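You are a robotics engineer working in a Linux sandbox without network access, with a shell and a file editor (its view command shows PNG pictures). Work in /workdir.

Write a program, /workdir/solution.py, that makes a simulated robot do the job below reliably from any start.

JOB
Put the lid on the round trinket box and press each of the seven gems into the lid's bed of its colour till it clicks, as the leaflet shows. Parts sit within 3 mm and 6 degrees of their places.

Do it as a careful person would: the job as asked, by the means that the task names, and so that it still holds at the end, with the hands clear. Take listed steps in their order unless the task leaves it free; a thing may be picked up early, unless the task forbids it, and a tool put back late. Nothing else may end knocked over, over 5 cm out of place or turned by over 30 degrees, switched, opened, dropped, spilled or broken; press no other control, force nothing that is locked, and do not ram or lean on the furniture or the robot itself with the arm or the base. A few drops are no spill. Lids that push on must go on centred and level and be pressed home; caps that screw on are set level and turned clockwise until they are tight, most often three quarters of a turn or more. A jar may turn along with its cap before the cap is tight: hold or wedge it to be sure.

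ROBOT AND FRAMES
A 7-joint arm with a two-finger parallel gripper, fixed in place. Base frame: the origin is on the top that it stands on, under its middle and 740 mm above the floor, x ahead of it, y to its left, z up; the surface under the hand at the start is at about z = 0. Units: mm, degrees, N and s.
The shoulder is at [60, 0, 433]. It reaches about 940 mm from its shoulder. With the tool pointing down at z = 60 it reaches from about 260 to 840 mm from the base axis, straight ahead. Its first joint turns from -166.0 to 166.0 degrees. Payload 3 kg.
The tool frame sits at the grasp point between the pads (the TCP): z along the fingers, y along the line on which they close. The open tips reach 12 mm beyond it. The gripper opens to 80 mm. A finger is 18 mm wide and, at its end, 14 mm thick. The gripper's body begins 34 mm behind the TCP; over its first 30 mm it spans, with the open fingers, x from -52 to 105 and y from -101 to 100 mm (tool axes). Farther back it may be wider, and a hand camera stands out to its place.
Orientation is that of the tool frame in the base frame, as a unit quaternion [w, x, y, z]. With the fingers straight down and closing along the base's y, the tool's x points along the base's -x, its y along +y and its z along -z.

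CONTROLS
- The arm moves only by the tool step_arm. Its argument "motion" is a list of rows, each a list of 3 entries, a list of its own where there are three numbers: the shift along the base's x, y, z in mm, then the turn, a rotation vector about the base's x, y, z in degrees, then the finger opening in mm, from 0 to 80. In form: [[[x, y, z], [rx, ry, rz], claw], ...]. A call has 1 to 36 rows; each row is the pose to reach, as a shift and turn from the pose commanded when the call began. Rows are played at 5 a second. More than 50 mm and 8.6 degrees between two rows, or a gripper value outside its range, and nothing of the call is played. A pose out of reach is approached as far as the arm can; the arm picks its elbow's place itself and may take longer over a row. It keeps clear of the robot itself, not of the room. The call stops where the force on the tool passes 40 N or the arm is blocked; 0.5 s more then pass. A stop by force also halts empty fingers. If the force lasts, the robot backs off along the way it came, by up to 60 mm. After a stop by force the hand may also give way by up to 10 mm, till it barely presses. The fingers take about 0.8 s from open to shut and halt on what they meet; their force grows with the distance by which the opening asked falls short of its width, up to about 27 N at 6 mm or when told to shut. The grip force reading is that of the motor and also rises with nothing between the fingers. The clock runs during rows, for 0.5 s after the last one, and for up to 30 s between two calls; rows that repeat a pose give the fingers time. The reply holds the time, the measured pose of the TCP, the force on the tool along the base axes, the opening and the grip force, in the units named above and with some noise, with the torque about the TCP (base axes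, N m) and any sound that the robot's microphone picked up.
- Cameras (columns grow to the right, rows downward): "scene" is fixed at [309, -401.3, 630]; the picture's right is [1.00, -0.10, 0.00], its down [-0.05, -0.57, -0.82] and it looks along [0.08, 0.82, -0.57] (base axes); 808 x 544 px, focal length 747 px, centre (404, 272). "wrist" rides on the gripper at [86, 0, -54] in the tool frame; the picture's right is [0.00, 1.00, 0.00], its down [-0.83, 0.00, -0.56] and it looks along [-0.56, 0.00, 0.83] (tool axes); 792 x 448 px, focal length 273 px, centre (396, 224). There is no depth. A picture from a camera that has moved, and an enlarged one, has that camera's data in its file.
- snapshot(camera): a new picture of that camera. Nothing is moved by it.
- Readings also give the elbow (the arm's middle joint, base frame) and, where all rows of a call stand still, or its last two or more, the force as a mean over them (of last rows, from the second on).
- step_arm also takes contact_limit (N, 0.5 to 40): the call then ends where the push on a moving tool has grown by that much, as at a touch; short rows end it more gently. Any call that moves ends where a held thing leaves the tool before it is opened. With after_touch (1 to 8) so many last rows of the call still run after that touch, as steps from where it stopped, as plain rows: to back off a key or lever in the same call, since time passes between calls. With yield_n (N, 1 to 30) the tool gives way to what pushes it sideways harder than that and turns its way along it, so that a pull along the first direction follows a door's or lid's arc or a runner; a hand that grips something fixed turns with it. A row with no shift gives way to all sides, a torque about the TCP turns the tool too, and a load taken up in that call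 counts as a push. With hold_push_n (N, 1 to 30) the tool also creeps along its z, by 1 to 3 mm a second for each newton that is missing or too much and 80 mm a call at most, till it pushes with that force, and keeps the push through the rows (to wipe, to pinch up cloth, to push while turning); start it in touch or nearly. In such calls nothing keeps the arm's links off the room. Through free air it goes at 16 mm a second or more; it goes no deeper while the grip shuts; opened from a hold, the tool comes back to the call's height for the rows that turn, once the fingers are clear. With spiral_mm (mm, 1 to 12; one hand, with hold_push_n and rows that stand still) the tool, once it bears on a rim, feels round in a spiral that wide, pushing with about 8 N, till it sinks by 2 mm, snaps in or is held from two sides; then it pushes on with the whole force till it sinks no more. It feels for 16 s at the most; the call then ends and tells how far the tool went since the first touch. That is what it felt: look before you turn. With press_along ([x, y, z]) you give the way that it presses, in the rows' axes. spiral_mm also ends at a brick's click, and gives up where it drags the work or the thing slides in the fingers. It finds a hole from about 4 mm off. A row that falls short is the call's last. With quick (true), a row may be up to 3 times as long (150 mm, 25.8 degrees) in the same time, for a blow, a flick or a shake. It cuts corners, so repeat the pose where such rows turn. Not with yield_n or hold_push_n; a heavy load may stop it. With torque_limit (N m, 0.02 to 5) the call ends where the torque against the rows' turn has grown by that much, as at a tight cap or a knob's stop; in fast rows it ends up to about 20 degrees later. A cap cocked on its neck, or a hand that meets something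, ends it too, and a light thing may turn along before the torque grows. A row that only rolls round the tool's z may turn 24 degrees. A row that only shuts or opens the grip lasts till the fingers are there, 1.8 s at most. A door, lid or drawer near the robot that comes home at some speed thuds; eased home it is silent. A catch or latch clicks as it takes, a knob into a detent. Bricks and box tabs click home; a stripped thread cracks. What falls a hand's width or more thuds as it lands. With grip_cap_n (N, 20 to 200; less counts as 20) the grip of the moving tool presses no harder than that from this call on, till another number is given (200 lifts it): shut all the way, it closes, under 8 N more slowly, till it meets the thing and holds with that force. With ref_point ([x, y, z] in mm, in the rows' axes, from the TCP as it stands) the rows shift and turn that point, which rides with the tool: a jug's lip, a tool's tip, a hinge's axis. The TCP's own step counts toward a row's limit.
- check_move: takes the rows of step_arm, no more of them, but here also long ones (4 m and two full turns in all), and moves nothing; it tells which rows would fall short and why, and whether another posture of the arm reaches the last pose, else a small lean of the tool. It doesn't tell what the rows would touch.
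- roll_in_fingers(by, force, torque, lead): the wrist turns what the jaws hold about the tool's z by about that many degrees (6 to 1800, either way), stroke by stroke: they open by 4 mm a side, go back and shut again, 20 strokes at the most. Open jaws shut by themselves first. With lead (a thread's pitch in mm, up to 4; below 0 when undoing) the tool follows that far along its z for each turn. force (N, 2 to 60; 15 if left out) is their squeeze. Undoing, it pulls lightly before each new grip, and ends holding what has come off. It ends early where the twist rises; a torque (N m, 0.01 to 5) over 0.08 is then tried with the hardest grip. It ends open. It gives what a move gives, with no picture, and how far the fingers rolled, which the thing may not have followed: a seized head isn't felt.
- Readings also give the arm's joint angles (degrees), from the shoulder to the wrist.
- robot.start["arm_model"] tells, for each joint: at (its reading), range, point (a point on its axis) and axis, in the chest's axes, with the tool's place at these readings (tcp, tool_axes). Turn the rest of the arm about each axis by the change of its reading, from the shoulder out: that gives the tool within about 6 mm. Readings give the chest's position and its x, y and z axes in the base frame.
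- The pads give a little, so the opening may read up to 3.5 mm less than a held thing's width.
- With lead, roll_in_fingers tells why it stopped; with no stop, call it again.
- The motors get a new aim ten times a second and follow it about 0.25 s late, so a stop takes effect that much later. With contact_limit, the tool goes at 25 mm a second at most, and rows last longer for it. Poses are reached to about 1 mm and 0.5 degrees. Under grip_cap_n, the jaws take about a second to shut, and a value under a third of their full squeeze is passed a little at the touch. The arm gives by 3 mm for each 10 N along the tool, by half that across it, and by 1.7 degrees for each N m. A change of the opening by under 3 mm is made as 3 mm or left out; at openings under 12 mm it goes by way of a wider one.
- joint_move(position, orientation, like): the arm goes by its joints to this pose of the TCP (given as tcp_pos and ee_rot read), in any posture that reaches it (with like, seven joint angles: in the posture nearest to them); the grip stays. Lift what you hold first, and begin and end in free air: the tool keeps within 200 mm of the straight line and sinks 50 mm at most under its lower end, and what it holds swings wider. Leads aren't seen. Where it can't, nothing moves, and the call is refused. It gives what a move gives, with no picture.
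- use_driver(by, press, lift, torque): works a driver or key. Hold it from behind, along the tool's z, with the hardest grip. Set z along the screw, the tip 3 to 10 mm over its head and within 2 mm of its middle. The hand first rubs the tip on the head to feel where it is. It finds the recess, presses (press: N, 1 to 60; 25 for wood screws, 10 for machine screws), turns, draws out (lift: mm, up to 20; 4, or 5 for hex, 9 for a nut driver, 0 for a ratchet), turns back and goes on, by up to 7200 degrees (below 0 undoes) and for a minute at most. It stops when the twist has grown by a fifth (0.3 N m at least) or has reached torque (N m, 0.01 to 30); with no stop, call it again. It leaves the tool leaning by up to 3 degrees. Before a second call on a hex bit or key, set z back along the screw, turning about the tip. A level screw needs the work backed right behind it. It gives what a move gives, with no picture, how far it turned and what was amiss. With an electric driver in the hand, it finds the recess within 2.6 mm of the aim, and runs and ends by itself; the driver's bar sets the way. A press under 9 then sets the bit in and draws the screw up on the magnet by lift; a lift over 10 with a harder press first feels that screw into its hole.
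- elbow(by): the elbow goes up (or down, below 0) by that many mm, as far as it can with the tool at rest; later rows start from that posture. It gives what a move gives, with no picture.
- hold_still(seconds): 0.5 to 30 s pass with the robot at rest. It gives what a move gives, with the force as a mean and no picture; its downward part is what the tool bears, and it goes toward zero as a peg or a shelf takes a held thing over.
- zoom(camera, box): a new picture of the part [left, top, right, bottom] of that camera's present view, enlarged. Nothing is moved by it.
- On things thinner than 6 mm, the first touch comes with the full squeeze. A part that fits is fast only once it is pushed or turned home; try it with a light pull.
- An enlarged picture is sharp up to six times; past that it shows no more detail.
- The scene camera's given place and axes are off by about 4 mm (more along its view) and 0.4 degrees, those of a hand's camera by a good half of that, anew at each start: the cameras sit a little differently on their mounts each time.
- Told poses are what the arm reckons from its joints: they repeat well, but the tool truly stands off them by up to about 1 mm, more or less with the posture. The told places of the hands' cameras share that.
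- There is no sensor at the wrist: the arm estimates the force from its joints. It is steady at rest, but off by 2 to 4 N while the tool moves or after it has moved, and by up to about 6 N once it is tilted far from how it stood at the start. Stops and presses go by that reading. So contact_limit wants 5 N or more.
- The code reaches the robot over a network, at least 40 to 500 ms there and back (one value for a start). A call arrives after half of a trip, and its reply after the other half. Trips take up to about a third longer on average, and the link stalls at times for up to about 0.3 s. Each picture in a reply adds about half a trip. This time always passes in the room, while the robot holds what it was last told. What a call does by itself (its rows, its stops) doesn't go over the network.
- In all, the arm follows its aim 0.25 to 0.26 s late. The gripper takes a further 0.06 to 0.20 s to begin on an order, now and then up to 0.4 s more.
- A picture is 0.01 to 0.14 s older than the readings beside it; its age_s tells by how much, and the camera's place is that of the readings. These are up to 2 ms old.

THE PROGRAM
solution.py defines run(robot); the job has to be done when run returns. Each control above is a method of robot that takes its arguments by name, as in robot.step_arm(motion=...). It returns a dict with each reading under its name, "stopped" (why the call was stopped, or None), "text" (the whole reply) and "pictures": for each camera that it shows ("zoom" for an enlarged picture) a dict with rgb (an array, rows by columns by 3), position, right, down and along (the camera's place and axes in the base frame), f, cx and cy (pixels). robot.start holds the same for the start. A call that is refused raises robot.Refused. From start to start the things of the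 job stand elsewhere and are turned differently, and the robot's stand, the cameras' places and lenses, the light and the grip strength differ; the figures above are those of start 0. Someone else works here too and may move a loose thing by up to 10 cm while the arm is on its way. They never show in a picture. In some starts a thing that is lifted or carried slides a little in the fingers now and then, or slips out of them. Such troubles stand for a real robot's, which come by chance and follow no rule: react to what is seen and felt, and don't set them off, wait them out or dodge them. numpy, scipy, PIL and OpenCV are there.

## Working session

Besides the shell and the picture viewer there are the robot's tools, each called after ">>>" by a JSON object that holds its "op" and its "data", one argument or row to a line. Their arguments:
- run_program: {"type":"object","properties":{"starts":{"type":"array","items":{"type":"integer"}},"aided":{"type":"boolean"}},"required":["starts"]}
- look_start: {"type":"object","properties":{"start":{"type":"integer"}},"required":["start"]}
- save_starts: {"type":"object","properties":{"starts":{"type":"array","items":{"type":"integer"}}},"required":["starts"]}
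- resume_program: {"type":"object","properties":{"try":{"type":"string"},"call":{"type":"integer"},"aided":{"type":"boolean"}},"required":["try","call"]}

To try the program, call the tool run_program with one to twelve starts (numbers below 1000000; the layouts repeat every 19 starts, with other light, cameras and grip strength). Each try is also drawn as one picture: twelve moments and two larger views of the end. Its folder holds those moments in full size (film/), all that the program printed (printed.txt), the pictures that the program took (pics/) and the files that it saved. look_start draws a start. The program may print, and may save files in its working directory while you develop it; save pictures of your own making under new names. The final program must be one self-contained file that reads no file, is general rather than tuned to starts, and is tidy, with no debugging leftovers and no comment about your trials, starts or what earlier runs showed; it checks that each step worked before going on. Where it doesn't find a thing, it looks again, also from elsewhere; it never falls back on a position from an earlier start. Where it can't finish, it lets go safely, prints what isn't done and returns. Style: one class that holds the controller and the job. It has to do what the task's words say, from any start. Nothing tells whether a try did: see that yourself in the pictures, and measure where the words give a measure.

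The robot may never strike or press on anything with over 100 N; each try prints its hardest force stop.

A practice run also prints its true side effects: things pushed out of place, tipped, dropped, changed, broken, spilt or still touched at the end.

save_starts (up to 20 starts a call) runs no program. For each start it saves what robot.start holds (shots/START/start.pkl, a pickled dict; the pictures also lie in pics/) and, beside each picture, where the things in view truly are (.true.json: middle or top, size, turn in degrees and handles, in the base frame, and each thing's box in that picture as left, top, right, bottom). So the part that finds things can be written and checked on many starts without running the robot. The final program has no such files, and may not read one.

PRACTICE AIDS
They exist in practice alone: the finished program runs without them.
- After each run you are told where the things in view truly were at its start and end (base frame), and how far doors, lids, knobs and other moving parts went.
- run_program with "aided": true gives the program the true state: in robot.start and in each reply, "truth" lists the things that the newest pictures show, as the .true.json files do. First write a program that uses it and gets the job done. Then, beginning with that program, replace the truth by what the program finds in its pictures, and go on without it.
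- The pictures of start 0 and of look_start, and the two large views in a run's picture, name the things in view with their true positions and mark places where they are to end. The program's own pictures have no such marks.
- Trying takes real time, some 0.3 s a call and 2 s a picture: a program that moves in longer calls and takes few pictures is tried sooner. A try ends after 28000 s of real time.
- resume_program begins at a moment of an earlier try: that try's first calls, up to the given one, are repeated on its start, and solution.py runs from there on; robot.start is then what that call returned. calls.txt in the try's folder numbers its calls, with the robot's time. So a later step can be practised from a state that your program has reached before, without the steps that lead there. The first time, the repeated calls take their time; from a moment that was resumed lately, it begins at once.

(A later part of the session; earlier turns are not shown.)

```bash
cd /workdir; cat dev/p0_head.py dev/p0b_models.py dev/p1_motion.py
```

```text
"""Put the lid on the trinket box and press the seven gems into their beds.

Poses are 4 x 4 matrices in the base frame; lengths are in mm and angles in degrees.
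"""
import itertools
from functools import partial

import cv2
import numpy as np
from scipy.spatial import ConvexHull
from scipy.spatial.transform import Rotation

UP = np.array([0.0, 0.0, 1.0])


def unit(v):
    v = np.asarray(v, float)
    return v / np.maximum(np.linalg.norm(v, axis=-1, keepdims=True), 1e-9)


def dot(a, b):
    return (a * b).sum(-1)


def wrap(angle):
    return (angle + 180.0) % 360.0 - 180.0


def bearing(v):
    return np.degrees(np.arctan2(v[..., 1], v[..., 0]))


def heading(angle):
    a = np.radians(angle)
    return np.stack([np.cos(a), np.sin(a), np.zeros_like(a)], -1)


def angle_between(a, b):
    return np.degrees(np.arccos(np.clip(dot(unit(a), unit(b)), -1, 1)))


def turn(rotvec):
    return Rotation.from_rotvec(rotvec, degrees=True).as_matrix()


def rotvec_of(matrix):
    return Rotation.from_matrix(matrix[..., :3, :3]).as_rotvec(degrees=True)


def swing(a, b):
    """Rotation vector of the shortest turn from direction a to direction b."""
    return unit(np.cross(a, b)) * angle_between(a, b)[..., None]


def pose(position=(0, 0, 0), rotation=np.eye(3)):
    position, rotation = np.asarray(position, float), np.asarray(rotation)[..., :3, :3]
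    out = np.zeros(np.broadcast_shapes(position.shape[:-1], rotation.shape[:-2]) + (4, 4))
    out[..., :3, :3], out[..., :3, 3], out[..., 3, 3] = rotation, position, 1.0
    return out


def level_pose(x, y, z, yaw):
    return pose([x, y, z], turn(UP * yaw))


def shifted(frame, shift):
    return pose(frame[..., :3, 3] + shift, frame)


def nudged(frame, step):
    """The frame shifted by step[:3] and turned about its own origin by step[3:]."""
    return pose(frame[:3, 3] + step[:3], turn(step[3:]) @ frame[:3, :3])


def apply(frame, points):
    return np.asarray(points, float) @ np.swapaxes(frame[..., :3, :3], -1, -2) + (
        frame[..., None, :3, 3] if frame.ndim > 2 else frame[:3, 3])


def inverse(frame):
    return np.linalg.inv(frame)


def tool_axes(yaw, pitch=0.0, roll=0.0):
    """Fingers down and the hand camera toward yaw; a positive pitch lifts the camera."""
    angles = np.stack(np.broadcast_arrays(yaw, -np.asarray(pitch), 180.0 + np.asarray(roll)), -1)
    return Rotation.from_euler("ZYX", angles, degrees=True).as_matrix()


def grid(*axes):
    return np.stack(np.meshgrid(*axes, indexing="ij"), -1).reshape(-1, len(axes)).astype(float)


def ring(radius, z, count, phase=0.0):
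    return radius * heading(phase + np.arange(count) * 360.0 / count) + UP * z


def at_height(outline, z):
    return np.c_[outline[:, :2], np.full(len(outline), float(z))]


def along_edges(starts, ends, spacing):
    """Points spread along line segments, with the segments' directions."""
    counts = np.maximum(1, np.round(np.linalg.norm(ends - starts, axis=1) / spacing)).astype(int)
    index = np.repeat(np.arange(len(starts)), counts)
    share = np.concatenate([(np.arange(n) + 0.5) / n for n in counts])[:, None]
    return starts[index] + share * (ends - starts)[index], unit(ends - starts)[index]


def along_outline(outline, spacing):
    return along_edges(outline, np.roll(outline, -1, 0), spacing)


# The robot: shoulder axis, stand, and the hand as boxes (low corner, high corner) in the tool frame.
SHOULDER = np.array([60.0, 0.0, 433.0])
UPPER_ARM, FOREARM, FOREARM_KINK, WRIST_LINK, TOOL_LENGTH = 326.6, 392.8, 12.1, 88.0, 207.0
STAND = np.array([[-200, -130, 70], [146, 214, 100]], float)
FINGERTIP, PAD_GIVE = 12.0, 1.0
PADS = pose(UP * (FINGERTIP - 3))
FINGER_BOXES = np.array([[[-9, 0, -6], [9, 14, FINGERTIP]], [[-10.5, 5, -34], [10.5, 27, -6]]], float)
BODY_BOXES = np.array([[[-32, -103, -126], [32, 103, -34]], [[68, -17, -80], [105, 17, -34]],
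                       [[32, -10, -100], [90, 10, -60]], [[-80, -80, -280], [80, 80, -105]]], float)
# The ways in which the hand may lean when it lets a gem go, as (pitch, roll).
LEANS = grid(np.arange(-20, 51, 5), np.arange(-12, 13, 6))


def hand_boxes(opening):
    """The four boxes of the fingers, then the four of the hand's body."""
    right = FINGER_BOXES + [0, opening / 2, 0]
    return np.concatenate([right, np.sort(right * [1, -1, 1], axis=1), BODY_BOXES])


def gap_between(a, b):
    return np.linalg.norm((a - b)[:3, 3])


# Colours as (log red/green, log green/blue), with grey at the origin.
WOOD = np.array([0.19, 0.36])
HUES = {"red": 0, "orange": 52, "yellow": 82, "green": 141, "blue": -116, "purple": -55, "pink": -20}
ORDER = ["yellow", "orange", "red", "purple", "blue", "green", "pink"]


def drop_outline(margin):
    """A teardrop seen from above: the middle of its round end at the origin, its tip along +y."""
    corners = np.vstack([ring(8.5, 0, 12, 150)[:9], [[2.05, 15.87, 0], [0, 17.95, 0], [-2.05, 15.87, 0]]])
    normals = unit(np.cross(np.roll(corners, -1, 0) - corners, UP))
    before = np.roll(normals, 1, 0)
    return corners + margin * (normals + before) / (1 + (normals * before).sum(1, keepdims=True))


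def round_outline(margin):
    return ring(8.5 + margin, 0, 16)


def hold(closing, approach, point, depth, width, cost, sink=0.0):
    """A way to hold a thing: the tool's pose in its frame, with the fingertips so deep past a point."""
    axes = np.stack([np.cross(closing, approach), closing, approach], -1)
    return {"tool": pose(point + (depth - FINGERTIP) * approach, axes), "width": width, "cost": cost, "sink": sink, "seats": False}


def holds_all_round(closing, point, width, cost):
    """Holds on a gem's wall from all sides, or on its base and crown."""
    first = heading(0.0) if closing[2] else -UP
    return [hold(closing, turn(closing * lean) @ first, np.array(point), depth, width, cost + extra)
            for lean in range(0, 360, 10) for depth, extra in ((4.0, 0), (2.0, 8))]


def seating_holds(closing):
    """Holds from straight above that leave the setting's foot free to enter its bed."""
    return [dict(hold(closing, -UP, UP * height, 0.0, GEM_WIDTH, extra), seats=True) for height, extra in ((6.0, 0), (7.5, 25))]


def low_holds(side):
    """Holds on the two ends of a teardrop that lies on a flat side, with the fingertips on the ground."""
    along = np.cross(side, UP) * -np.sign(side[0])
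    return [hold(way * along, turn(unit(np.cross(UP, side)) * lean) @ side,
                 3.9 * along + (7.3 - 9 * abs(np.sin(np.radians(lean)))) * side + (6 - 0.2 * lean) * UP, 0.0, 24.8, 25, 1.4)
            for way in (1, -1) for lean in range(-20, 21, 5)]


def gem_shape(outline, middle, facets, sides, closings, more_holds):
    """A gem is a coloured stone on a gold setting; its frame lies in the setting's base."""
    setting = np.vstack([outline(-1.0), at_height(outline(0), 1.0), at_height(outline(0), GIRDLE)])
    stone = np.vstack([at_height(outline(-0.7), GIRDLE)] + facets)
    wall = along_outline(outline(0), 4)[0]
    holds = more_holds + [h for way in (UP, -UP) for h in holds_all_round(way, (0, 0.4 * middle[1], GEM_HEIGHT / 2), GEM_HEIGHT, 5)]
    holds += [h for way in heading(closings) for h in seating_holds(way) + holds_all_round(way, (0, 0, 7), GEM_WIDTH, 0)]
    return {"outline": outline, "middle": np.array(middle), "setting": setting, "stone": stone, "sides": sides, "holds": holds,
            "skin": np.vstack([setting, stone, at_height(wall, 1.0), at_height(wall, GIRDLE)])}


GIRDLE, GEM_HEIGHT, GEM_WIDTH = 11.0, 15.5, 16.5
FLAT_SIDES = heading(np.array([24.6, 155.4]))
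DROP = gem_shape(drop_outline, (0, 4.75, 7.5),
                 [scale * drop_outline(-0.7) + [0, 4.75 * (1 - scale), z] for scale, z in ((0.88, 13.65), (0.52, GEM_HEIGHT))],
                 FLAT_SIDES, np.array([15.0, -15.0, 165.0, -165.0]),
                 [h for side in FLAT_SIDES for h in low_holds(side)]
                 + [h for way in heading(np.array([90.0, -90.0])) for h in holds_all_round(way, (0, 4.75, 7), 26.4, 25)])
ROUND = gem_shape(round_outline, (0, 0, 7.5), [ring(7.05, 13.65, 8), ring(4.25, GEM_HEIGHT, 8)],
                  ring(1, 0, 72), np.arange(0.0, 360.0, 15.0), [])

# The lid's frame lies in the middle of its top face, with the red bed along +y.
LID_RADIUS, LID_HEIGHT, LID_SEATED = 66.0, 17.5, 60.5
KNOB_RADIUS, KNOB_HEIGHT = 14.0, 21.5
BED_RADIUS, BED_DEPTH, BED_PLAY = 47.0, 4.0, 0.4
BEDS = {name: level_pose(*(BED_RADIUS * heading(90.0 - 60 * i))[:2], -BED_DEPTH, 180.0 - 60 * i)
        for i, name in enumerate(["red", "orange", "yellow", "green", "blue", "purple"])}
BEDS["pink"] = pose(UP * (KNOB_HEIGHT - BED_DEPTH))
LID_HOLDS = [hold(way, turn(lean * way) @ -UP, (4.0 + lean / 6) * UP, 0.0, 2 * KNOB_RADIUS, lean / 6)
             for lean in (0, 12, 24) for way in ring(1, 0, 36)]
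LID_BODY = np.vstack([ring(LID_RADIUS, z, 36) for z in (0, -LID_HEIGHT)])
BOX_RADII, BOX_HEIGHT = (57.65, 66.0), 50.0
BOARD = np.array([80.0, 90.0, 6.0])


def board_border(margin, z):
    corners = at_height((BOARD + margin) * [[1, 1, 0], [-1, 1, 0], [-1, -1, 0], [1, -1, 0]], z)
    return along_outline(corners, 30)[0]


def leaflet_points(across, up):
    """Points on the leaning leaflet, whose frame lies in the middle of its lower edge."""
    spots = grid(across, up)
    return spots[:, :1] * [1, 0, 0] + spots[:, 1:] * unit([0, 158, 265])


# Points on the things that the hand has to keep clear of.
ROBOT_POINTS = np.vstack([grid(np.linspace(*STAND[:, 0], 30), np.linspace(*STAND[:, 1], 30), STAND[:, 2])]
                         + [ring(85, z, 24) + SHOULDER * [1, 1, 0] for z in range(110, 500, 25)])
BOX_POINTS = np.vstack([ring(BOX_RADII[1], z, 60) for z in (5, 20, 35, BOX_HEIGHT)] + [ring(r, BOX_HEIGHT, 24) for r in (20, 45)])
LID_POINTS = np.vstack([ring(r, 0, int(r)) for r in (22, 33, 44, 55, LID_RADIUS)] + [ring(LID_RADIUS, -10, 60)]
                       + [ring(KNOB_RADIUS, z, 16) for z in (10, KNOB_HEIGHT)])
LEAFLET_POINTS = leaflet_points(np.linspace(-210, 210, 29), np.linspace(0, 310, 22))

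# What each thing looks like from afar: (kind of surface, points in its frame, weight).
LOOKS = {
    "box": [("white", ring(62, BOX_HEIGHT, 16), 0.5), ("pink", np.vstack([ring(18, 6, 6), ring(4, 6, 2)]), 0.5)],
    "lid": [("white", np.vstack([ring(45, 0, 6), ring(62, 0, 6, 30)]), 0.3)]
           + [(name, apply(bed, [[0, 0 if name == "pink" else 2, 2]]), 0.1) for name, bed in BEDS.items()],
    "board": [("grey", board_border(-5, BOARD[2]), 0.6), ("wood", board_border(3, BOARD[2]), 0.4)],
    "leaflet": [("paper", leaflet_points(np.linspace(-203, 203, 9), [7, 60, 130]), 0.6),
                ("wood", leaflet_points(np.linspace(-203, 203, 9), [-7]), 0.25),
                ("wood", leaflet_points([-218, 218], [10, 50, 90]), 0.15)]}


def attitudes(count):
    """Rotations spread evenly: so many ways for the z axis, each with 36 turns about it."""
    k = grid(np.arange(count), np.arange(36))
    angles = np.c_[137.508 * k[:, 0], np.degrees(np.arccos(1 - 2 * k[:, 0] / (count - 1))), 10 * k[:, 1]]
    return Rotation.from_euler("ZYZ", angles, degrees=True).as_matrix()


ATTITUDES = attitudes(360)


def shape_of(colour):
    return ROUND if colour == "pink" else DROP


def flat_hull(points, eye):
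    """Indices of the points that outline a convex body seen from the eye, and a test for its shadow."""
    axes = turn(swing(UP, points.mean(0) - eye + 1e-6))

    def flat(p):
        local = (p - eye) @ axes
        return local[:, :2] / local[:, 2:]

    hull = ConvexHull(flat(points))
    return hull.vertices, lambda p: (flat(p) @ hull.equations[:, :2].T + hull.equations[:, 2]).max(1) < 0.001


def gem_edges(shape, eye):
    front, back = (shape["stone"], shape["setting"]) if eye[2] > GIRDLE else (shape["setting"], shape["stone"])
    order, hides = flat_hull(front, eye)
    near, far = along_outline(front[order], 0.8), along_outline(back[flat_hull(back, eye)[0]], 0.8)
    seen = ~hides(far[0])
    return np.vstack([near[0], far[0][seen]]), np.vstack([near[1], far[1][seen]])


def box_edges(eye):
    rims = [along_outline(ring(radius, BOX_HEIGHT, 120), 9) for radius in BOX_RADII]
    return [np.vstack(part) for part in zip(*rims)]


def seated_edges(colour, eye):
    """The edges of what shows of a gem that sits in its bed."""
    shape = shape_of(colour)
    return gem_edges(dict(shape, setting=np.maximum(shape["setting"], [-np.inf, -np.inf, BED_DEPTH])), eye)


def lid_edges(eye, seated):
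    """The lid's far rim, the seated gems and the borders of the coloured floors of the empty beds."""
    points, tangents = along_outline(ring(LID_RADIUS, 0, 120), 9)
    far = dot(points, eye - points) < 0
    parts = [(points[far], tangents[far])]
    behind_knob = flat_hull(np.vstack([ring(KNOB_RADIUS + 3, z, 12) for z in (0, KNOB_HEIGHT + 2)]), eye)[1]
    for name, bed in BEDS.items():
        if name in seated:
            points, tangents = seated_edges(name, apply(inverse(bed), eye))
            points, tangents = apply(bed, points[::2]), tangents[::2] @ bed[:3, :3].T
        else:
            points, tangents = along_outline(apply(bed, shape_of(name)["outline"](BED_PLAY)), 1.5)
            points = points + UP * BED_DEPTH * (dot(np.cross(tangents, UP), eye - points)[:, None] > 0)
        seen = ~behind_knob(points) | (name == "pink")
        parts.append((points[seen], tangents[seen]))
    return [np.vstack(part) for part in zip(*parts)]


class JewelBox:
    def __init__(self, robot):
        self.robot = robot
        self.opening = 80.0
        self.sounds = []
        self.take_reading(robot.start)
        self.lens = robot.start["pictures"]["wrist"]
        self.told_mount = inverse(self.tool) @ self.told_camera(self.lens)
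        self.mount_error = np.eye(4)
        self.cast = np.zeros(2)
        self.overviews = []
        self.box = self.lid = self.leaflet = self.row = None
        self.boards = []
        self.gems = {}
        self.guesses = {}
        self.unknown = []
        self.seated = []
        self.lid_pressed = False
        self.load = None
        self.failed_grasps = []

    # ---------------------------------------------------------------- the arm

    def take_reading(self, reply):
        self.reading = reply
        w, x, y, z = reply["ee_rot"]
        self.tool = pose(reply["tcp_pos"], Rotation.from_quat([x, y, z, w]).as_matrix())
        self.sounds += [str(reply["heard"])] if reply.get("heard") else []
        return reply

    def play(self, poses, rest=1, **options):
        """Run through closely spaced poses; False if the arm stopped on the way."""
        start, poses = self.tool, list(poses)
        while poses:
            part, poses = poses[:21], poses[21:]
            rows = [[(p[:3, 3] - start[:3, 3]).tolist(), rotvec_of(p @ inverse(start)).tolist(), self.opening]
                    for p in part + part[-1:] * (0 if poses else rest)]
            reply = self.take_reading(self.robot.step_arm(motion=rows, **options))
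            if reply["stopped"] or "out of reach" in reply["text"]:
                if "as was asked" not in str(reply["stopped"]):
                    self.note('STOP', self.tool[:3, 3].round(), [l for l in reply["text"].split("\n") if "reach" in l or "stopped" in l])
                return False
            start = part[-1]
        return True

    def move(self, goal, step=20.0, rest=1, **options):
        """Go straight to a pose, so many mm a row."""
        shift, spin = goal[:3, 3] - self.tool[:3, 3], rotvec_of(goal @ inverse(self.tool))
        count = int(max(1, np.ceil(np.linalg.norm(shift) / step), np.ceil(np.linalg.norm(spin) / 6)))
        return self.play([nudged(self.tool, np.r_[shift, spin] * (i + 1) / count) for i in range(count)], rest, **options)

    def feel(self, goal, step=2.0):
        """Creep to a pose; True if something was touched on the way."""
        self.move(goal, step, 1, contact_limit=7)
        return bool(self.reading["stopped"])

    def push(self, force, **options):
        self.play([self.tool] * 8, 0, hold_push_n=force, **options)

    def grip(self, opening):
        self.opening = float(opening)
        return self.play([self.tool] * 3, 0)

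    def holding(self):
        return self.opening == 0 and self.reading["grip_width"] > 8

    @staticmethod
    def polar(frame):
        """Azimuth and radius about the shoulder, height, wrist twist and lean of tool poses."""
        offset = frame[..., :3, 3] - SHOULDER
        lean = swing(-UP, frame[..., :3, 2])
        upright = np.einsum("...ji,...j->...i", turn(lean), frame[..., :3, 0])
        azimuth = bearing(offset)
        return np.stack([azimuth, np.hypot(offset[..., 0], offset[..., 1]), frame[..., 2, 3],
                         wrap(bearing(upright) - azimuth - 225.0), lean[..., 0], lean[..., 1]], -1)

    def arc(self, start, goal, step):
        """Poses round the shoulder that never turn the wrist through its dead angle."""
        a, b = self.polar(start), self.polar(goal)
        d = b - a
        length = np.linalg.norm([np.radians(d[0]) * max(a[1], b[1]), d[1], d[2]])
        count = int(max(1, np.ceil(length / step), np.ceil(np.linalg.norm([d[0] + d[3], d[4], d[5]]) / 7.0)))
        q = a + d * np.linspace(0, 1, count + 1)[1:, None]
        places = SHOULDER * [1, 1, 0] + heading(q[:, 0]) * q[:, 1:2] + UP * q[:, 2:3]
        return list(pose(places, turn(np.c_[q[:, 4:], np.zeros(count)]) @ tool_axes(q[:, 0] + q[:, 3] + 225.0)))

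    def strain(self, frames):
        """How awkward tool poses are for the arm: 0 if easy, infinite if out of reach."""
        axis = frames[..., None, :3, 2]
        flange = frames[..., None, :3, 3] - TOOL_LENGTH * axis - SHOULDER
        ahead = unit(np.cross(axis, np.cross(UP, flange)))
        offsets = np.arange(-60.0, 61.0, 10.0)
        link = ahead * np.cos(np.radians(offsets))[:, None] + np.cross(ahead, axis) * np.sin(np.radians(offsets))[:, None]
        pin, wrist = np.cross(link, axis), flange - WRIST_LINK * link
        span, line, across = np.linalg.norm(wrist, axis=-1), unit(wrist), unit(np.cross(UP, wrist))
        down = np.cross(across, line)
        bend = np.arccos(np.clip((span ** 2 + FOREARM ** 2 - UPPER_ARM ** 2) / (2 * FOREARM * span), -1, 1)) + np.radians(FOREARM_KINK)
        needed = -dot(line, pin) / np.tan(bend) / np.hypot(dot(down, pin), dot(across, pin))
        elbow = np.arcsin(np.clip(needed, -1, 1)) - np.arctan2(dot(down, pin), dot(across, pin))
        forearm = (np.cos(bend)[..., None] * line
                   + np.sin(bend)[..., None] * (np.cos(elbow)[..., None] * down + np.sin(elbow)[..., None] * across))
        nod = np.degrees(np.arctan2(dot(np.cross(forearm, axis), pin), dot(forearm, axis)))
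        twist = self.polar(frames)[..., 3:4]
        roll = np.maximum(np.abs(twist), np.abs(twist - offsets))
        excess = np.maximum([(260 - span) / 52, (span - 660) / 46, (np.abs(np.degrees(elbow)) - 15) / 30, (-14 - nod) / 15,
                             (roll - 90) / 60, np.abs(needed) * 10 - 9 + 0 * span, np.abs(offsets) / 120 + 0 * span], 0)
        return np.where(excess.max(0) < 1, excess.sum(0), np.inf).min(-1)

    def eased(self, frame):
        """The pose, moved toward or away from the shoulder if the arm reaches it more easily there."""
        shifts = np.arange(-160.0, 161.0, 10.0)
        options = shifted(frame, np.outer(shifts, unit((frame[:3, 3] - SHOULDER) * [1, 1, 0])))
        return options[np.argmin(np.minimum(self.strain(options), 9) + np.abs(shifts) / 150)]

    # ---------------------------------------------------------------- keeping clear of things

    def obstacles(self, ignore):
        """Points on all that is known to stand about, and the room to be left round each."""
        things = [(ROBOT_POINTS, 8.0)] + [(spot[None], 16.0) for spot in self.unknown]
        for name, frame, points, margin in (("box", self.box, BOX_POINTS, 1.0), ("lid", self.lid, LID_POINTS, 1.0),
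                                            ("leaflet", self.leaflet, LEAFLET_POINTS, 10.0)):
            if frame is not None and name not in ignore:
                things.append((apply(frame, points), margin))
        placed = {colour: self.lid @ BEDS[colour] for colour in self.seated}
        things += [(apply(frame, shape_of(colour)["skin"]), 0.5)
                   for colour, frame in {**self.gems, **placed}.items() if colour not in ignore]
        return np.vstack([p for p, _ in things]), np.concatenate([np.full(len(p), m) for p, m in things])

    def ground(self, points):
        """Height of the table, the board or the closed box under the points."""
        height = np.zeros(np.shape(points)[:-1])
        for board in self.boards:
            local = (points - board[:3, 3]) @ board[:3, :3]
            height[np.all(np.abs(local[..., :2]) < BOARD[:2] + 2, -1)] = BOARD[2]
        if self.lid_is_on():
            height[np.linalg.norm((points - self.lid[:3, 3])[..., :2], axis=-1) < LID_RADIUS] = self.lid[2, 3]
        return height

    def clearance(self, frames, opening, ignore=()):
        """Room left round the hand, and what it carries, at each pose."""
        frames, boxes = np.asarray(frames), hand_boxes(opening)
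        if self.load is not None:
            boxes = np.concatenate([boxes, [[self.load.min(0), self.load.max(0)]]])
        extra = np.where(np.arange(len(boxes)) // 4 == 1, 2.0, 0.0)
        world = apply(frames, np.vstack([grid(*box.T) for box in boxes] + [grid([-9, 0, 9], [-opening / 2 - 7, opening / 2 + 7], [FINGERTIP])]))
        room = (world[..., 2] - self.ground(world) - np.r_[np.repeat(extra, 8), np.zeros(6)]).min(1)
        points, margins = self.obstacles(ignore)
        for first in range(0, len(frames), 32):
            part = slice(first, first + 32)
            for i, box in enumerate(boxes):
                corners = world[part, 8 * i:8 * i + 8].reshape(-1, 3)
                near = np.all((points > corners.min(0) - 30) & (points < corners.max(0) + 30), 1)
                if near.any():
                    out = np.abs(apply(inverse(frames[part]), points[near]) - box.mean(0)) - (box[1] - box[0]) / 2
                    gap = np.linalg.norm(np.maximum(out, 0), axis=-1) + np.minimum(out.max(-1), 0)
                    room[part] = np.minimum(room[part], (gap - margins[near]).min(1) - extra[i])
        return room

    def route(self, goal):
        """A clear way to the goal: up, across and down. With a load it keeps as low as it can."""
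        width = self.reading["grip_width"] if self.holding() else max(self.opening, self.reading["grip_width"])
        need = min(8.0, self.clearance([self.tool, goal], width).min() - 0.5)
        lowest = max(self.tool[2, 3], goal[2, 3])
        far = np.linalg.norm((goal - self.tool)[:2, 3]) > 60
        for height in np.arange(max(lowest, 110) if far and not self.holding() else lowest, max(lowest, 420) + 1, 12):
            lifted = [self.eased(shifted(p, UP * (height - p[2, 3]))) for p in (self.tool, goal) if height > p[2, 3] + 1]
            stops = [self.tool] + lifted + [goal]
            legs = list(zip(stops, stops[1:]))
            if self.clearance([p for a, b in legs for p in self.arc(a, b, 8.0)], width).min() >= need:
                return [p for a, b in legs for p in self.arc(a, b, 22.0 if self.holding() else 40.0)]
        return None

    def raise_elbow(self):
        for _ in range(4):
            swing_before = abs(self.reading["joint angles"][2])
            if swing_before > 30:
                self.take_reading(self.robot.elbow(by=200))
            if abs(self.reading["joint angles"][2]) > swing_before - 5:
                return

    def untwist(self):
        """Bring a wrist that has flipped over back to its usual posture, high up and away from the leaflet."""
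        self.move(self.eased(shifted(self.tool, UP * max(0, 220 - self.tool[2, 3]))))
        azimuth = bearing(self.tool[:3, 3] - SHOULDER)
        if self.leaflet is not None:
            azimuth += 15 * np.sign(wrap(azimuth - bearing(self.leaflet[:3, 3] - SHOULDER)))
        orientation = np.roll(Rotation.from_matrix(tool_axes(azimuth + 225.0)).as_quat(), 1)
        place = SHOULDER * [1, 1, 0] + 460 * heading(azimuth) + 380 * UP
        try:
            self.take_reading(self.robot.joint_move(position=place.tolist(), orientation=orientation.tolist(),
                                                    like=[float(azimuth), 0, 0, 125, 0, 55, -45]))
        except self.robot.Refused as refusal:
            print("The wrist could not be turned back:", refusal)

    def travel(self, goal):
        """Go to a pose in free air; False if there is no way or the arm did not get there."""
        if abs(self.reading["joint angles"][4]) > 110 and self.tool[2, 3] > 60:
            self.untwist()
        way = self.route(goal)
        if way is None:
            return False
        self.play(way, 2)
        if not self.holding() and goal[2, 3] > 60:
            self.raise_elbow()
        return gap_between(self.tool, goal) < 4 and np.linalg.norm(rotvec_of(goal @ inverse(self.tool))) < 2

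    # ---------------------------------------------------------------- taking pictures

    @staticmethod
    def told_camera(picture):
        axes = np.array([picture["right"], picture["down"], picture["along"]], float).T
        return pose(picture["position"], Rotation.from_matrix(axes).as_matrix())

    def view_of(self, picture, at_load=False):
        """A hand camera picture with its place, and the bodies that block its view."""
        told = self.told_camera(picture)
        tool = told @ inverse(self.told_mount)
        half = self.reading["grip_width"] / 2
        fingers = [apply(tool, (grid(*(box + [[-1.5, 0.5, 0], [1.5, 2, 1]]).T) + [0, half, 0]) * [1, side, 1])
                   for box in FINGER_BOXES for side in (1, -1)]
        load = [apply(tool, self.load + 2 * unit(self.load - self.load.mean(0)))] if self.load is not None and not at_load else []
        return {"rgb": np.asarray(picture["rgb"]), "f": picture["f"], "centre": np.array([picture["cx"], picture["cy"]]) - 0.5,
                "told": told, "camera": told @ self.mount_error, "tool": tool, "blockers": fingers + load}

    def hand_pixels(self, tools, points):
        """Where points would lie in the hand camera's plain picture."""
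        local = apply(inverse(tools @ self.told_mount @ self.mount_error), points)
        return local[..., :2] / np.maximum(local[..., 2:], 1) * self.lens["f"] + [self.lens["cx"], self.lens["cy"]]

    def close_up(self, points, at_load=False):
        """An enlarged hand camera picture that holds the points."""
        size = np.array(self.lens["rgb"].shape[1::-1])
        pixels = self.hand_pixels(self.tool, points)
        half = size / 2 * np.clip((np.ptp(pixels, axis=0) / size).max(), 1 / 6, 1)
        middle = np.clip((pixels.min(0) + pixels.max(0)) / 2, half, size - half)
        box = np.round(np.r_[middle - half, middle + half]).astype(int).tolist()
        return self.view_of(self.robot.zoom(camera="wrist", box=box)["pictures"]["zoom"], at_load)

    @staticmethod
    def around(target, radius):
        return target + np.vstack([ring(radius, 0, 8), np.outer([1, -1], UP) * min(radius, 22)])

    def look(self, target, radius, side, elevation, distance):
        """A close-up of the place round the target, from about the given side (0 is beyond it); or None."""
        q = grid([0, 20, -20, 40, -40, 65, -65], [0, 12, 24], [0, 25, -25, 50, -50], [0, 15, -12, 30], [1, 1.3])
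        azimuth = bearing(target - SHOULDER) + side + q[:, 0]
        rise = np.radians(np.minimum(elevation + q[:, 1], 80))[:, None]
        eyes = target + distance * q[:, 4:] * (heading(azimuth) * np.cos(rise) + UP * np.sin(rise))
        axes = tool_axes(azimuth + q[:, 2], q[:, 3])
        tools = pose(eyes - axes @ self.told_mount[:3, 3], axes)
        pixels = self.hand_pixels(tools, self.around(target, radius))
        height, width = self.lens["rgb"].shape[:2]
        aside = np.abs(pixels[..., 0] - width / 2)
        seen = ((aside < width / 2 - 10) & (pixels[..., 1] > 8) & (pixels[..., 1] < height - 20)
                & ((pixels[..., 1] < 0.65 * height) | (aside < 0.12 * width))).all(1)
        cost = np.abs(q[:, :4]) @ [1, 1.5, 0.3, 0.6] + 60 * q[:, 4] + 60 * self.strain(tools)
        order = [i for i in np.argsort(cost) if seen[i] and cost[i] < np.inf and self.in_sight(eyes[i], target)]
        self.opening = 0.0 if self.holding() else 80.0
        clear = (tools[i] for i in order if self.clearance(tools[i:i + 1], 80)[0] > 12)
        for tool in itertools.islice(clear, 3):
            if self.travel(tool):
                return self.close_up(self.around(target, radius))
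        return None

    def in_sight(self, eye, target):
        """False if the box stands between the eye and a target beside it."""
        if self.box is None or target[2] > BOX_HEIGHT - 10:
            return True
        ray = np.linspace(target, eye, 60) - self.box[:3, 3]
        return not np.any((np.hypot(ray[:, 0], ray[:, 1]) < LID_RADIUS + 8) & (ray[:, 2] < LID_SEATED + 5) & (ray[:, 2] > 15))

    def looks(self, target, radius, distance, stations):
        """Close-ups from several (side, elevation) stations, the nearest end first."""
        here = wrap(self.polar(self.tool)[3] + 225.0 - 180.0) + 180.0
        stations = sorted(stations, reverse=bool(here > 225 or here < 45))
        views = [self.look(target, radius, side, elevation, distance) for side, elevation in stations]
        return [view for view in views if view is not None]
```

```bash
cd /workdir; cat dev/p2_vision.py dev/p3_find.py dev/p4_survey.py
```

```text
    # ---------------------------------------------------------------- reading pictures

    @staticmethod
    def pixels(view, points):
        local = (points - view["camera"][:3, 3]) @ view["camera"][:3, :3]
        return local[..., :2] / np.maximum(local[..., 2:], 1.0) * view["f"] + view["centre"]

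    @staticmethod
    def rays(view, pixels):
        local = np.c_[(pixels - view["centre"]) / view["f"], np.ones(len(pixels))]
        return unit(local @ view["camera"][:3, :3].T)

    def sample(self, view, image, points):
        """The image's values at rows of points; NaN outside it."""
        return cv2.remap(image, self.pixels(view, points).astype(np.float32), None, cv2.INTER_LINEAR, borderValue=[np.nan] * 4)

    def covered(self, view, bodies):
        """The pixels that convex bodies, each given by its corners, take up."""
        mask = np.zeros(view["rgb"].shape[:2], np.uint8)
        for corners in bodies:
            outline = np.clip(np.round(self.pixels(view, corners)), -20000, 20000).astype(np.int32)
            cv2.fillConvexPoly(mask, cv2.convexHull(outline), 1)
        return mask > 0

    def tones(self, view):
        """Log brightness and the two colour ratios of each pixel; NaN where the view is blocked."""
        if "tones" not in view:
            logs = np.log(cv2.GaussianBlur(view["rgb"].astype(np.float32), (0, 0), 1.0) + 4)
            tones = np.dstack([logs[..., 1] - np.median(logs[..., 1]), -np.diff(logs, axis=2) - self.cast])
            tones[self.covered(view, view["blockers"])] = np.nan
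            view["tones"] = tones.astype(np.float32)
        return view["tones"]

    def balance_white(self, views):
        """Find the camera's colour cast from the two commonest colours, wood and grey."""
        self.cast = np.zeros(2)
        colours = np.vstack([self.tones(dict(view))[::2, ::2, 1:].reshape(-1, 2) for view in views])
        counts = np.histogram2d(*colours[np.isfinite(colours[:, 0])].T, 120, [[-0.405, 0.795]] * 2)[0]
        counts = cv2.GaussianBlur(counts, (0, 0), 1.5)
        casts = grid(*[np.arange(-25, 26)] * 2).astype(int)
        grey, wood = (counts[tuple((casts + 40 + np.round(100 * colour).astype(int)).T)] for colour in (0 * WOOD, WOOD))
        self.cast = casts[np.argmax(wood * np.sqrt(grey))] / 100

    def likeness(self, view, kind):
        """How well each pixel suits a kind of surface, from 0 to 1."""
        if kind not in view:
            tones = self.tones(view)
            light, colour = tones[..., 0], tones[..., 1:]
            strength = np.linalg.norm(colour, axis=2)
            warmth = colour @ WOOD / (WOOD @ WOOD)
            off = np.linalg.norm(colour - np.clip(warmth, 0, 1.55)[..., None] * WOOD, axis=2)
            if kind == "vivid":
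                marks = [(off - 0.08) / 0.14]
            elif kind == "tinted":
                marks = [(strength - 0.3) / 0.24]
            elif kind == "wood":
                marks = [(warmth - 0.5) / 0.25, (0.2 - off) / 0.1]
            elif kind == "grey":
                marks = [(0.22 - strength) / 0.12, (0.45 - light) / 0.25]
            elif kind == "white":
                marks = [(0.3 - strength) / 0.12, (light + 0.1) / 0.3]
            elif kind == "paper":
                marks = [(0.3 - strength) / 0.12, (light + 0.9) / 0.4, np.maximum((warmth - 0.05) / 0.1, (light + 0.25) / 0.15)]
            else:
                marks = [(off - 0.08) / 0.14, (22 - np.abs(wrap(bearing(colour) - HUES[kind]))) / 10]
            view[kind] = np.clip(np.min(marks, 0), 0, 1).astype(np.float32)
        return view[kind]

    def resemblance(self, name, frames, views):
        """How much the views look like the thing at each of the poses, from 0 to 1."""
        score = np.zeros(len(frames))
        for (kind, points, weight), first in itertools.product(LOOKS[name], range(0, len(frames), 30000)):
            spots = apply(frames[first:first + 30000], points)
            marks = np.array([self.sample(view, self.likeness(view, kind), spots) for view in views])
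            score[first:first + 30000] += weight * (np.nansum(marks, (0, 2)) + 0.1) / (np.isfinite(marks).sum((0, 2)) + 0.5)
        return score

    def search(self, name, views, middle, radius, step, yaws, avoid=()):
        """The level pose near the middle at which a thing shows best, and how well it shows."""
        places = grid(*[np.arange(-radius, radius + 1, step)] * 2, [0])
        places = middle + places[np.linalg.norm(places, axis=1) <= radius]
        for spot in avoid:
            places = places[np.linalg.norm((places - spot)[:, :2], axis=1) > 150]
        frames = pose(places[:, None], turn(np.outer(yaws, UP))).reshape(-1, 4, 4)
        best = frames[self.resemblance(name, frames, views).argmax()]
        return self.polish(name, views, best, [2 * step, 2 * step, 0, 0, 0, 2 * np.ptp(yaws[:2])])

    def polish(self, name, views, frame, spread):
        """Move a pose to where the thing shows best; spread is how far it may be off along and about its axes."""
        nudges = np.random.default_rng(0).uniform(-1, 1, (6 ** np.count_nonzero(spread) + 800, 6)) * spread
        for size in (1.0, 0.65, 0.65, 0.3, 0.2):
            score = self.resemblance(name, frame @ pose(size * nudges[:, :3], turn(size * nudges[:, 3:])), views)
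            weight = np.exp((score - score.max()) / 0.015)
            step = weight @ nudges / weight.sum() * size
            frame = frame @ pose(step[:3], turn(step[3:]))
        return frame, score.max()

    def find_edges(self, view, points, across, span, brightness):
        """How far across each model edge the picture's edge lies, and how clear it is."""
        offsets = np.linspace(-span, span, 29)
        pixel = np.linalg.norm(points - view["camera"][:3, 3], axis=1)[:, None] / view["f"]
        before, after = (self.sample(view, view["tones"], points[:, None] + (offsets + side * pixel)[..., None] * across[:, None])
                         for side in (-1.5, 1.5))
        contrast = np.linalg.norm((after - before) * [brightness, 1, 1], axis=2)
        seen = np.isfinite(contrast).all(1)
        contrast = np.nan_to_num(contrast)
        best = np.argmax(contrast * (1 - 0.5 * (offsets / span) ** 2), 1)
        near = (np.abs(np.arange(29) - best[:, None]) <= 2) * contrast ** 4 + 1e-12
        clearness = np.clip((contrast[np.arange(len(best)), best] - 0.03) / 0.07, 0, 1)
        return np.where(seen, near @ offsets / near.sum(1), np.nan), clearness

    def fit(self, edges, start, views, reach, freedom, axes=None, brightness=0.35, calibrate=False):
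        """Pull a model's edges onto those in the views; gives its pose and the share that match.

        freedom tells how far the pose may be off, along and about the axes (by default the model's).
        Each camera may be off a little, too. With calibrate, the camera's mount is corrected.
        """
        axes, frame = start if axes is None else axes, start
        slack = np.r_[freedom[:3], np.radians(freedom[3:]), np.repeat([2.5, 0.005] if calibrate else [1e-4, 1e-6], 3),
                      np.full(3 * len(views), 0.4 if len(views) > 1 else 1e-4)]
        state = np.zeros(len(slack))
        for span in np.r_[reach, np.geomspace(reach, 0.7, 6), 0.7]:
            mount = pose(state[6:9], turn(np.degrees(state[9:12])))
            table = []
            for i, view in enumerate(views):
                camera = shifted(view["camera"] @ mount, state[12 + 3 * i:15 + 3 * i])
                points, tangents = edges(apply(inverse(frame), camera[:3, 3]))
                points = apply(frame, points)
                across = unit(np.cross(points - camera[:3, 3], tangents @ frame[:3, :3].T))
                rows = np.zeros((len(points), len(state)))
                for column, sign, owner in ((0, 1, axes), (6, -1, camera), (9 + 3 * i + 3, -1, np.eye(4))):
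                    rows[:, column:column + 3] = sign * across @ owner[:3, :3]
                    if column < 12:
                        rows[:, column + 3:column + 6] = sign * np.cross(points - owner[:3, 3], across) @ owner[:3, :3]
                found = self.find_edges(dict(view, tones=self.tones(view), camera=camera), points, across, span, brightness)
                table.append(np.c_[rows, found[0], found[1]][np.isfinite(found[0])])
            rows, gaps, clearness = (lambda t: (t[:, :-2], t[:, -2], t[:, -1]))(np.vstack(table))
            if len(gaps) < 20:
                return start, 0.0
            step = np.zeros(len(state))
            for scale in span * np.array([1, 0.5, 0.25, 0.25]):
                trust = 4.0 * clearness / (1 + ((gaps - rows @ step) / scale) ** 2) ** 2
                step = np.linalg.solve(rows.T @ (rows * trust[:, None]) + np.diag(slack ** -2.0),
                                       rows.T @ (gaps * trust) - state / slack ** 2)
            state += step
            frame = axes @ pose(state[:3], turn(np.degrees(state[3:6]))) @ inverse(axes) @ start
        share = np.mean(clearness * (np.abs(gaps - rows @ step) < 0.3))
        if calibrate and share > 0.8:
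            self.mount_error = self.mount_error @ pose(state[6:9], turn(np.degrees(state[9:12])))
        return frame, share

    # ---------------------------------------------------------------- gems in pictures

    def gem_pixels(self, view, floors=False):
        """Pixels that may belong to a loose gem; with floors, those that suit the bed behind them count too."""
        on_lid = self.covered(view, [apply(self.lid, ring(LID_RADIUS - 1.5, 0, 36))])
        mask = np.where(on_lid, self.likeness(view, "tinted"), self.likeness(view, "vivid")) > 0.5
        hue = bearing(np.nan_to_num(self.tones(view)[..., 1:]))
        for colour, bed in BEDS.items():
            full = colour in self.seated
            body = np.vstack([at_height(shape_of(colour)["outline"](1.5), z) for z in (0, GEM_HEIGHT if full else BED_DEPTH)])
            if full or not floors:
                mask &= ~(self.covered(view, [apply(self.lid @ bed, body)]) & (full | (np.abs(wrap(hue - HUES[colour])) < 32)))
        return mask.astype(np.uint8)

    def gem_spots(self, views, middle, radius):
        """Places near the middle at which two views show something small and vivid."""
        count = int(radius) + 1
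        cells = (middle * [1, 1, 0] + grid(*[np.linspace(-radius, radius, count)] * 2, [0])).reshape(count, count, 3)
        cells[..., 2] = self.ground(cells) + 9
        maps = []
        for view in views:
            patches = (self.sample(view, self.gem_pixels(view).astype(np.float32), cells) > 0.5).astype(np.uint8)
            _, labels, stats, _ = cv2.connectedComponentsWithStats(patches)
            maps.append(cv2.GaussianBlur((patches * (stats[labels, cv2.CC_STAT_AREA] < 600)).astype(np.float32), (0, 0), 2.5))
        maps = np.sort(maps, axis=0)
        score = np.where(maps[-2] > 0.25, maps.mean(0), 0)
        sheet = apply(inverse(self.leaflet), cells)
        score[(np.abs(sheet[..., 0]) < 215) & (sheet[..., 1] > 0)] = 0
        spots = []
        while score.max() > 0 and len(spots) < 14:
            spots.append(cells[np.unravel_index(score.argmax(), score.shape)])
            score[np.linalg.norm((cells - spots[-1])[..., :2], axis=2) < 19] = 0
        return spots

    def tangent_planes(self, views, place, floors):
        """Planes through each camera that touch the vivid patch at the place: normals and offsets."""
        normals, offsets = [], []
        for view in views:
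            scale = view["f"] / np.linalg.norm(place - view["camera"][:3, 3])
            brush = cv2.getStructuringElement(cv2.MORPH_ELLIPSE, (int(0.5 * scale) * 2 + 1,) * 2)
            mask = cv2.morphologyEx(self.gem_pixels(view, floors), cv2.MORPH_CLOSE, brush)
            labels = cv2.connectedComponents(cv2.morphologyEx(mask, cv2.MORPH_OPEN, brush))[1]
            rows, columns = np.nonzero(labels)
            apart = np.linalg.norm(np.c_[columns, rows] - self.pixels(view, place), axis=1) / scale
            votes = np.bincount(labels[rows, columns], apart < 10, minlength=1)
            if votes.max() < 25 * scale ** 2:
                continue
            patch = np.c_[columns, rows][(labels[rows, columns] == votes.argmax()) & (apart < 24)]
            rays = self.rays(view, cv2.convexHull(patch.astype(np.float32))[:, 0])
            middle = unit(rays.mean(0))
            sides = ring(1, 0, 24) @ turn(swing(UP, middle)).T
            planes = unit(sides - middle * (sides @ rays.T / (rays @ middle)).max(1, keepdims=True))
            normals.append(planes), offsets.append(planes @ view["camera"][:3, 3])
        return (np.vstack(normals), np.concatenate(offsets)) if len(normals) > 1 else None

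    @staticmethod
    def fill_planes(shape, rotations, normals, offsets):
        """The places at which a gem, turned each way, best touches the planes, and its misfit there."""
        ways = (normals @ rotations).astype(np.float32).reshape(-1, 3)
        extent = np.full(len(ways), -np.inf, np.float32)
        for corner in np.vstack([shape["setting"], shape["stone"]]).astype(np.float32):
            np.maximum(extent, ways @ corner, out=extent)
        room = offsets - extent.reshape(len(rotations), -1)
        trust = np.ones_like(room)
        for _ in range(4):
            normal = (trust @ (normals[:, :, None] * normals[:, None]).reshape(-1, 9)).reshape(-1, 3, 3)
            places = np.linalg.solve(normal + 1e-9 * np.eye(3), ((trust * room) @ normals)[..., None])[..., 0]
            misfit = 1 + ((room - places @ normals.T) / 0.8) ** 2
            trust = 1 / misfit
        return places, np.log(misfit).mean(1)

    def stone_colour(self, shape, frame, views):
        """The colour that a gem's stone shows (None if too little of it is in sight), and the share that does so."""
        hull = ConvexHull(shape["stone"])
        corners = shape["stone"][hull.simplices]
        spots = (np.array([[2, 1, 1], [1, 2, 1], [1, 1, 2]]) / 4) @ corners
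        areas = np.linalg.norm(np.cross(corners[:, 1] - corners[:, 0], corners[:, 2] - corners[:, 0]), axis=1)
        votes, total = np.zeros(len(HUES)), 1e-6
        for view in views:
            eye = apply(inverse(frame), view["camera"][:3, 3])
            facing = np.maximum((unit(eye - spots[:, 0]) * hull.equations[:, :3]).sum(1), 0) * areas
            facing[hull.equations[:, 2] < -0.9] = 0
            if eye[2] < GIRDLE:
                facing[flat_hull(shape["setting"], eye)[1](corners.mean(1))] = 0
            colour = self.sample(view, self.tones(view), apply(frame, spots))[..., 1:]
            weight = facing[:, None] * (np.linalg.norm(colour, axis=2) > 0.35)
            nearest = np.abs(wrap(np.nan_to_num(bearing(colour))[..., None] - list(HUES.values()))).argmin(2)
            votes += np.bincount(nearest.ravel(), weight.ravel(), len(HUES))
            total += weight.sum()
        return list(HUES)[votes.argmax()] if total > 150 else None, votes.max() / total

    def gem_guesses(self, views, planes, shape, tries, margin):
        """Fits of a shape from the attitudes that suit the planes best, as (score, colour, pose, share)."""
        rotations = ATTITUDES[::36] if shape is ROUND else ATTITUDES
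        places, misfit = self.fill_planes(shape, rotations, *planes)
        limit = misfit.min() + margin
        for _ in range(tries):
            best = misfit.argmin()
            if misfit[best] > limit:
                break
            misfit[(rotations * rotations[best]).sum((1, 2)) > 2.75] = np.inf
            frame, share = self.fit(partial(gem_edges, shape), pose(places[best], rotations[best]), views, 1.8, [3, 3, 3, 15, 15, 15])
            colour, purity = self.stone_colour(shape, frame, views)
            if shape is ROUND and colour in ("red", None):
                colour = "pink"
            loose = self.fill_planes(shape, frame[None, :3, :3], *planes)[1][0]
            skin = apply(frame, shape["skin"])
            ground = self.ground(skin)
            afloat = (skin[:, 2] - ground).min() - 0.6
            length = np.mean([len(gem_edges(shape, apply(inverse(frame), view["camera"][:3, 3]))[0]) for view in views])
            score = (1.5 * share - 0.5) * length / 200 - 0.5 * min(loose, 0.6) + 0.2 * purity - 0.3 * (shape_of(colour) is not shape)
            if (skin[:, 2] - ground).max() > 9:
                yield score - 0.1 * np.clip(max(afloat, -afloat - (BED_DEPTH if ground.any() else 0)) - 1, 0, 3), colour, frame, share

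    def recognise_gem(self, views, place):
        """The colour and pose of the gem near the place, however it lies, and how sure that is, from 0 to 1."""
        by_lid = np.linalg.norm((place - self.lid[:3, 3])[:2]) < LID_RADIUS + 10
        outlines = [self.tangent_planes(views, place, floors) for floors in ((False, True) if by_lid else (False,))]
        found = [(-np.inf, None, None, 0.0)]
        for tries, margin in ((4, 0.2), (16, 1.0)):
            if max(found, key=lambda guess: guess[0])[3] < 0.65:
                found += [guess for planes in outlines if planes is not None for shape in (DROP, ROUND)
                          for guess in self.gem_guesses(views, planes, shape, tries, margin)]
        _, colour, frame, share = max(found, key=lambda guess: guess[0])
        self.note('recognised', frame is not None and desc(colour, frame), round(share, 2), len(found), len(views), place.round())
        return colour, frame, share

    # ---------------------------------------------------------------- finding the things

    def read_overviews(self, pictures, middle):
        """Find the box, the lid, the boards and the leaflet in pictures from high up; False if one does not show."""
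        self.balance_white([self.view_of(picture) for picture in pictures])
        views = [self.view_of(picture) for picture in pictures]
        box, box_score = self.search("box", views, middle, 330, 5, [0])
        lid, lid_score = self.search("lid", views, box[:3, 3] + UP * (BOARD[2] + LID_HEIGHT), 350, 7, np.arange(0, 360, 12))
        boards = []
        for _ in range(2):
            boards.append(self.search("board", views, box[:3, 3], 330, 7, np.arange(0, 180, 5), [board[:3, 3] for board, _ in boards]))
        boards.sort(key=lambda found: -np.linalg.norm((found[0] - lid)[:2, 3]))
        self.note('overview', round(box_score, 2), round(lid_score, 2), [round(b[1], 2) for b in boards], self.cast)
        if min(box_score, lid_score, boards[0][1]) < 0.65:
            return False
        grey = apply(boards[0][0], grid(*[np.linspace(-70, 70, 15)] * 2, [BOARD[2]]))[None]
        self.cast += np.nanmedian([self.sample(view, self.tones(view), grey)[0, :, 1:] for view in views], (0, 1))
        self.overviews = [self.view_of(picture) for picture in pictures]
        leaflet, _ = self.search("leaflet", self.overviews, box[:3, 3], 300, 12, np.arange(0, 360, 4))
        leaflet, leaflet_score = self.polish("leaflet", self.overviews, leaflet, [80, 5, 0, 0, 0, 2])
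        self.note('leaflet', round(leaflet_score, 2), leaflet[:2, 3].round(), round(bearing(leaflet[:3, 0])), self.cast.round(2))
        if leaflet_score < 0.65:
            return False
        self.box, self.lid, self.leaflet = box, lid, leaflet
        self.boards = [board for board, score in boards if score > 0.6]
        square = bearing(self.boards[0][:3, 0])
        self.row = level_pose(*self.boards[0][:3, 3], square + 90 * np.round(wrap(bearing(leaflet[:3, 0]) - square) / 90))
        return True

    def find_workplace(self):
        """Look down from high up on the place that the scene camera faces, then on places round about."""
        scene = self.told_camera(self.robot.start["pictures"]["scene"])
        middle = scene[:3, 3] - scene[:3, 2] * scene[2, 3] / scene[2, 2]
        azimuth, radius = bearing(middle - SHOULDER), np.clip(np.linalg.norm((middle - SHOULDER)[:2]), 400, 600)
        self.move(shifted(self.tool, UP * max(0, 400 - self.tool[2, 3])), 40)
        for swing_by, further in ((0, 0), (0, -60), (25, 0), (-25, 0), (55, 0), (-55, 0)):
            middle = SHOULDER * [1, 1, 0] + heading(azimuth + swing_by) * (radius + further)
            pictures = []
            for side in (270, 100):
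                self.travel(pose(middle + UP * 420, tool_axes(azimuth + swing_by + side, 15)))
                pictures.append(self.robot.snapshot(camera="wrist")["pictures"]["wrist"])
            if self.read_overviews(pictures, middle):
                return True
        return False

    def locate_box(self):
        """Measure the open box from all round, which also tells how the camera sits on the hand."""
        for attempt in range(4):
            if attempt:
                views = self.looks(self.box[:3, 3] + UP * BOX_HEIGHT, 170, 370, [(110, 70), (270, 70)])
                self.box = self.search("box", views, self.box[:3, 3], 160, 4, [0])[0] if views else self.box
            views = self.looks(self.box[:3, 3] + UP * BOX_HEIGHT, 72, 230, [(110, 62), (190, 62), (270, 62), (340, 62)])
            if len(views) > 2:
                box, _ = self.search("box", views, self.box[:3, 3], 12, 2, [0])
                box, share = self.fit(box_edges, box, views, 3.0, [10, 10, 0.3, 0.1, 0.1, 0.1], calibrate=True)
                if share > 0.8:
                    self.box = box
                    return True
        return False

    def lid_edges(self, eye):
        return lid_edges(eye, self.seated)

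    def lid_is_on(self):
        return self.lid is not None and abs(self.lid[2, 3] - LID_SEATED) < 2.0 and angle_between(self.lid[:3, 2], UP) < 2.0

    def locate_lid(self):
        """Measure the lid from all round, however it lies; look for it from higher up if it has moved."""
        last = self.lid
        for middle in [None, last[:3, 3], self.box[:3, 3]] + list(apply(self.row, [(-390, -10, 0), (-200, -170, 0), (0, -100, 0)])):
            if middle is not None:
                views = self.looks(middle, 170, 370, [(110, 70), (270, 70)])
                found = [self.search("lid", views, middle * [1, 1, 0] + UP * z, 160, 6, np.arange(0, 360, 10))
                         for z in (LID_HEIGHT + 3, 42, LID_SEATED + 3) if views]
                self.lid = max(found + [(last, 0.45)], key=lambda f: f[1])[0]
            views = self.looks(self.lid[:3, 3], 72, 230, [(110, 62), (290, 62)] + [(200, 62)] * (middle is not None))
            for spread in (None, [8, 8, 8, 6, 6, 8], [20, 20, 25, 35, 35, 15]) if views else ():
                guess = self.polish("lid", views, self.lid, spread)[0] if spread else self.lid
                lid, share = max((self.fit(self.lid_edges, guess, views, reach, [10, 10, 10, 6, 6, 10], brightness=0.1)
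                                  for reach in (2.5, 5)), key=lambda f: f[1])
                self.note('locate_lid', spread, round(share, 2), guess[:3, 3].round(1), lid[:3, 3].round(1), round(angle_between(lid[:3, 2], UP), 1))
                if share > 0.55:
                    self.lid = lid
                    self.box = pose(lid[:3, 3] * [1, 1, 0]) if self.lid_is_on() else self.box
                    return True
        self.lid = last
        return False

    def middle_of(self, colour):
        return apply(self.gems[colour], shape_of(colour)["middle"])

    def missing(self):
        return [colour for colour in ORDER if colour not in self.gems and colour not in self.seated]

    def examine(self, places):
        """Look closely at the gems at the places; one whose stone is hidden is taken for a missing one."""
        self.unknown, hidden = list(places), []
        while self.unknown and len(self.missing()) > len(hidden):
            views = self.looks(self.unknown[0], 25, 160, [(115, 56), (225, 40), (335, 56)])
            colour, frame, share = self.recognise_gem(views, self.unknown.pop(0))
            if share > 0.55 and colour is None:
                hidden.append(frame)
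            elif share > 0.55 and colour not in self.seated:
                self.gems[colour] = frame
                self.guesses.pop(colour, None)
            elif share > 0.3:
                self.guesses[colour] = frame
        self.gems.update(zip([colour for colour in self.missing() if shape_of(colour) is DROP], hidden))
        self.unknown = []

    def survey(self, middle, radius):
        """Bring the list of loose gems up to date for the part of the table round the middle."""
        views = self.looks(middle, radius, 2.2 * radius, [(110, 68), (190, 72), (280, 68)])
        if len(views) < 2:
            return
        for i, board in enumerate(self.boards):
            if np.linalg.norm((board[:3, 3] - middle)[:2]) < radius - 100:
                better, score = self.search("board", views, board[:3, 3], 8, 2, bearing(board[:3, 0]) + np.arange(-3, 4))
                self.boards[i] = better if score > 0.7 else board
        spots = self.gem_spots(views, middle, radius + 30)
        for colour in list(self.gems):
            place = self.middle_of(colour)
            rest = [spot for spot in spots if np.linalg.norm((spot - place)[:2]) > 11]
            if len(rest) == len(spots) and np.linalg.norm((place - middle)[:2]) < radius:
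                del self.gems[colour]
            spots = rest
        beds = [apply(self.lid @ BEDS[colour], shape_of(colour)["middle"] + 3 * UP) for colour in self.missing()]
        self.examine(spots + [bed for bed in beds if np.linalg.norm((bed - middle)[:2]) < radius - 40])
```

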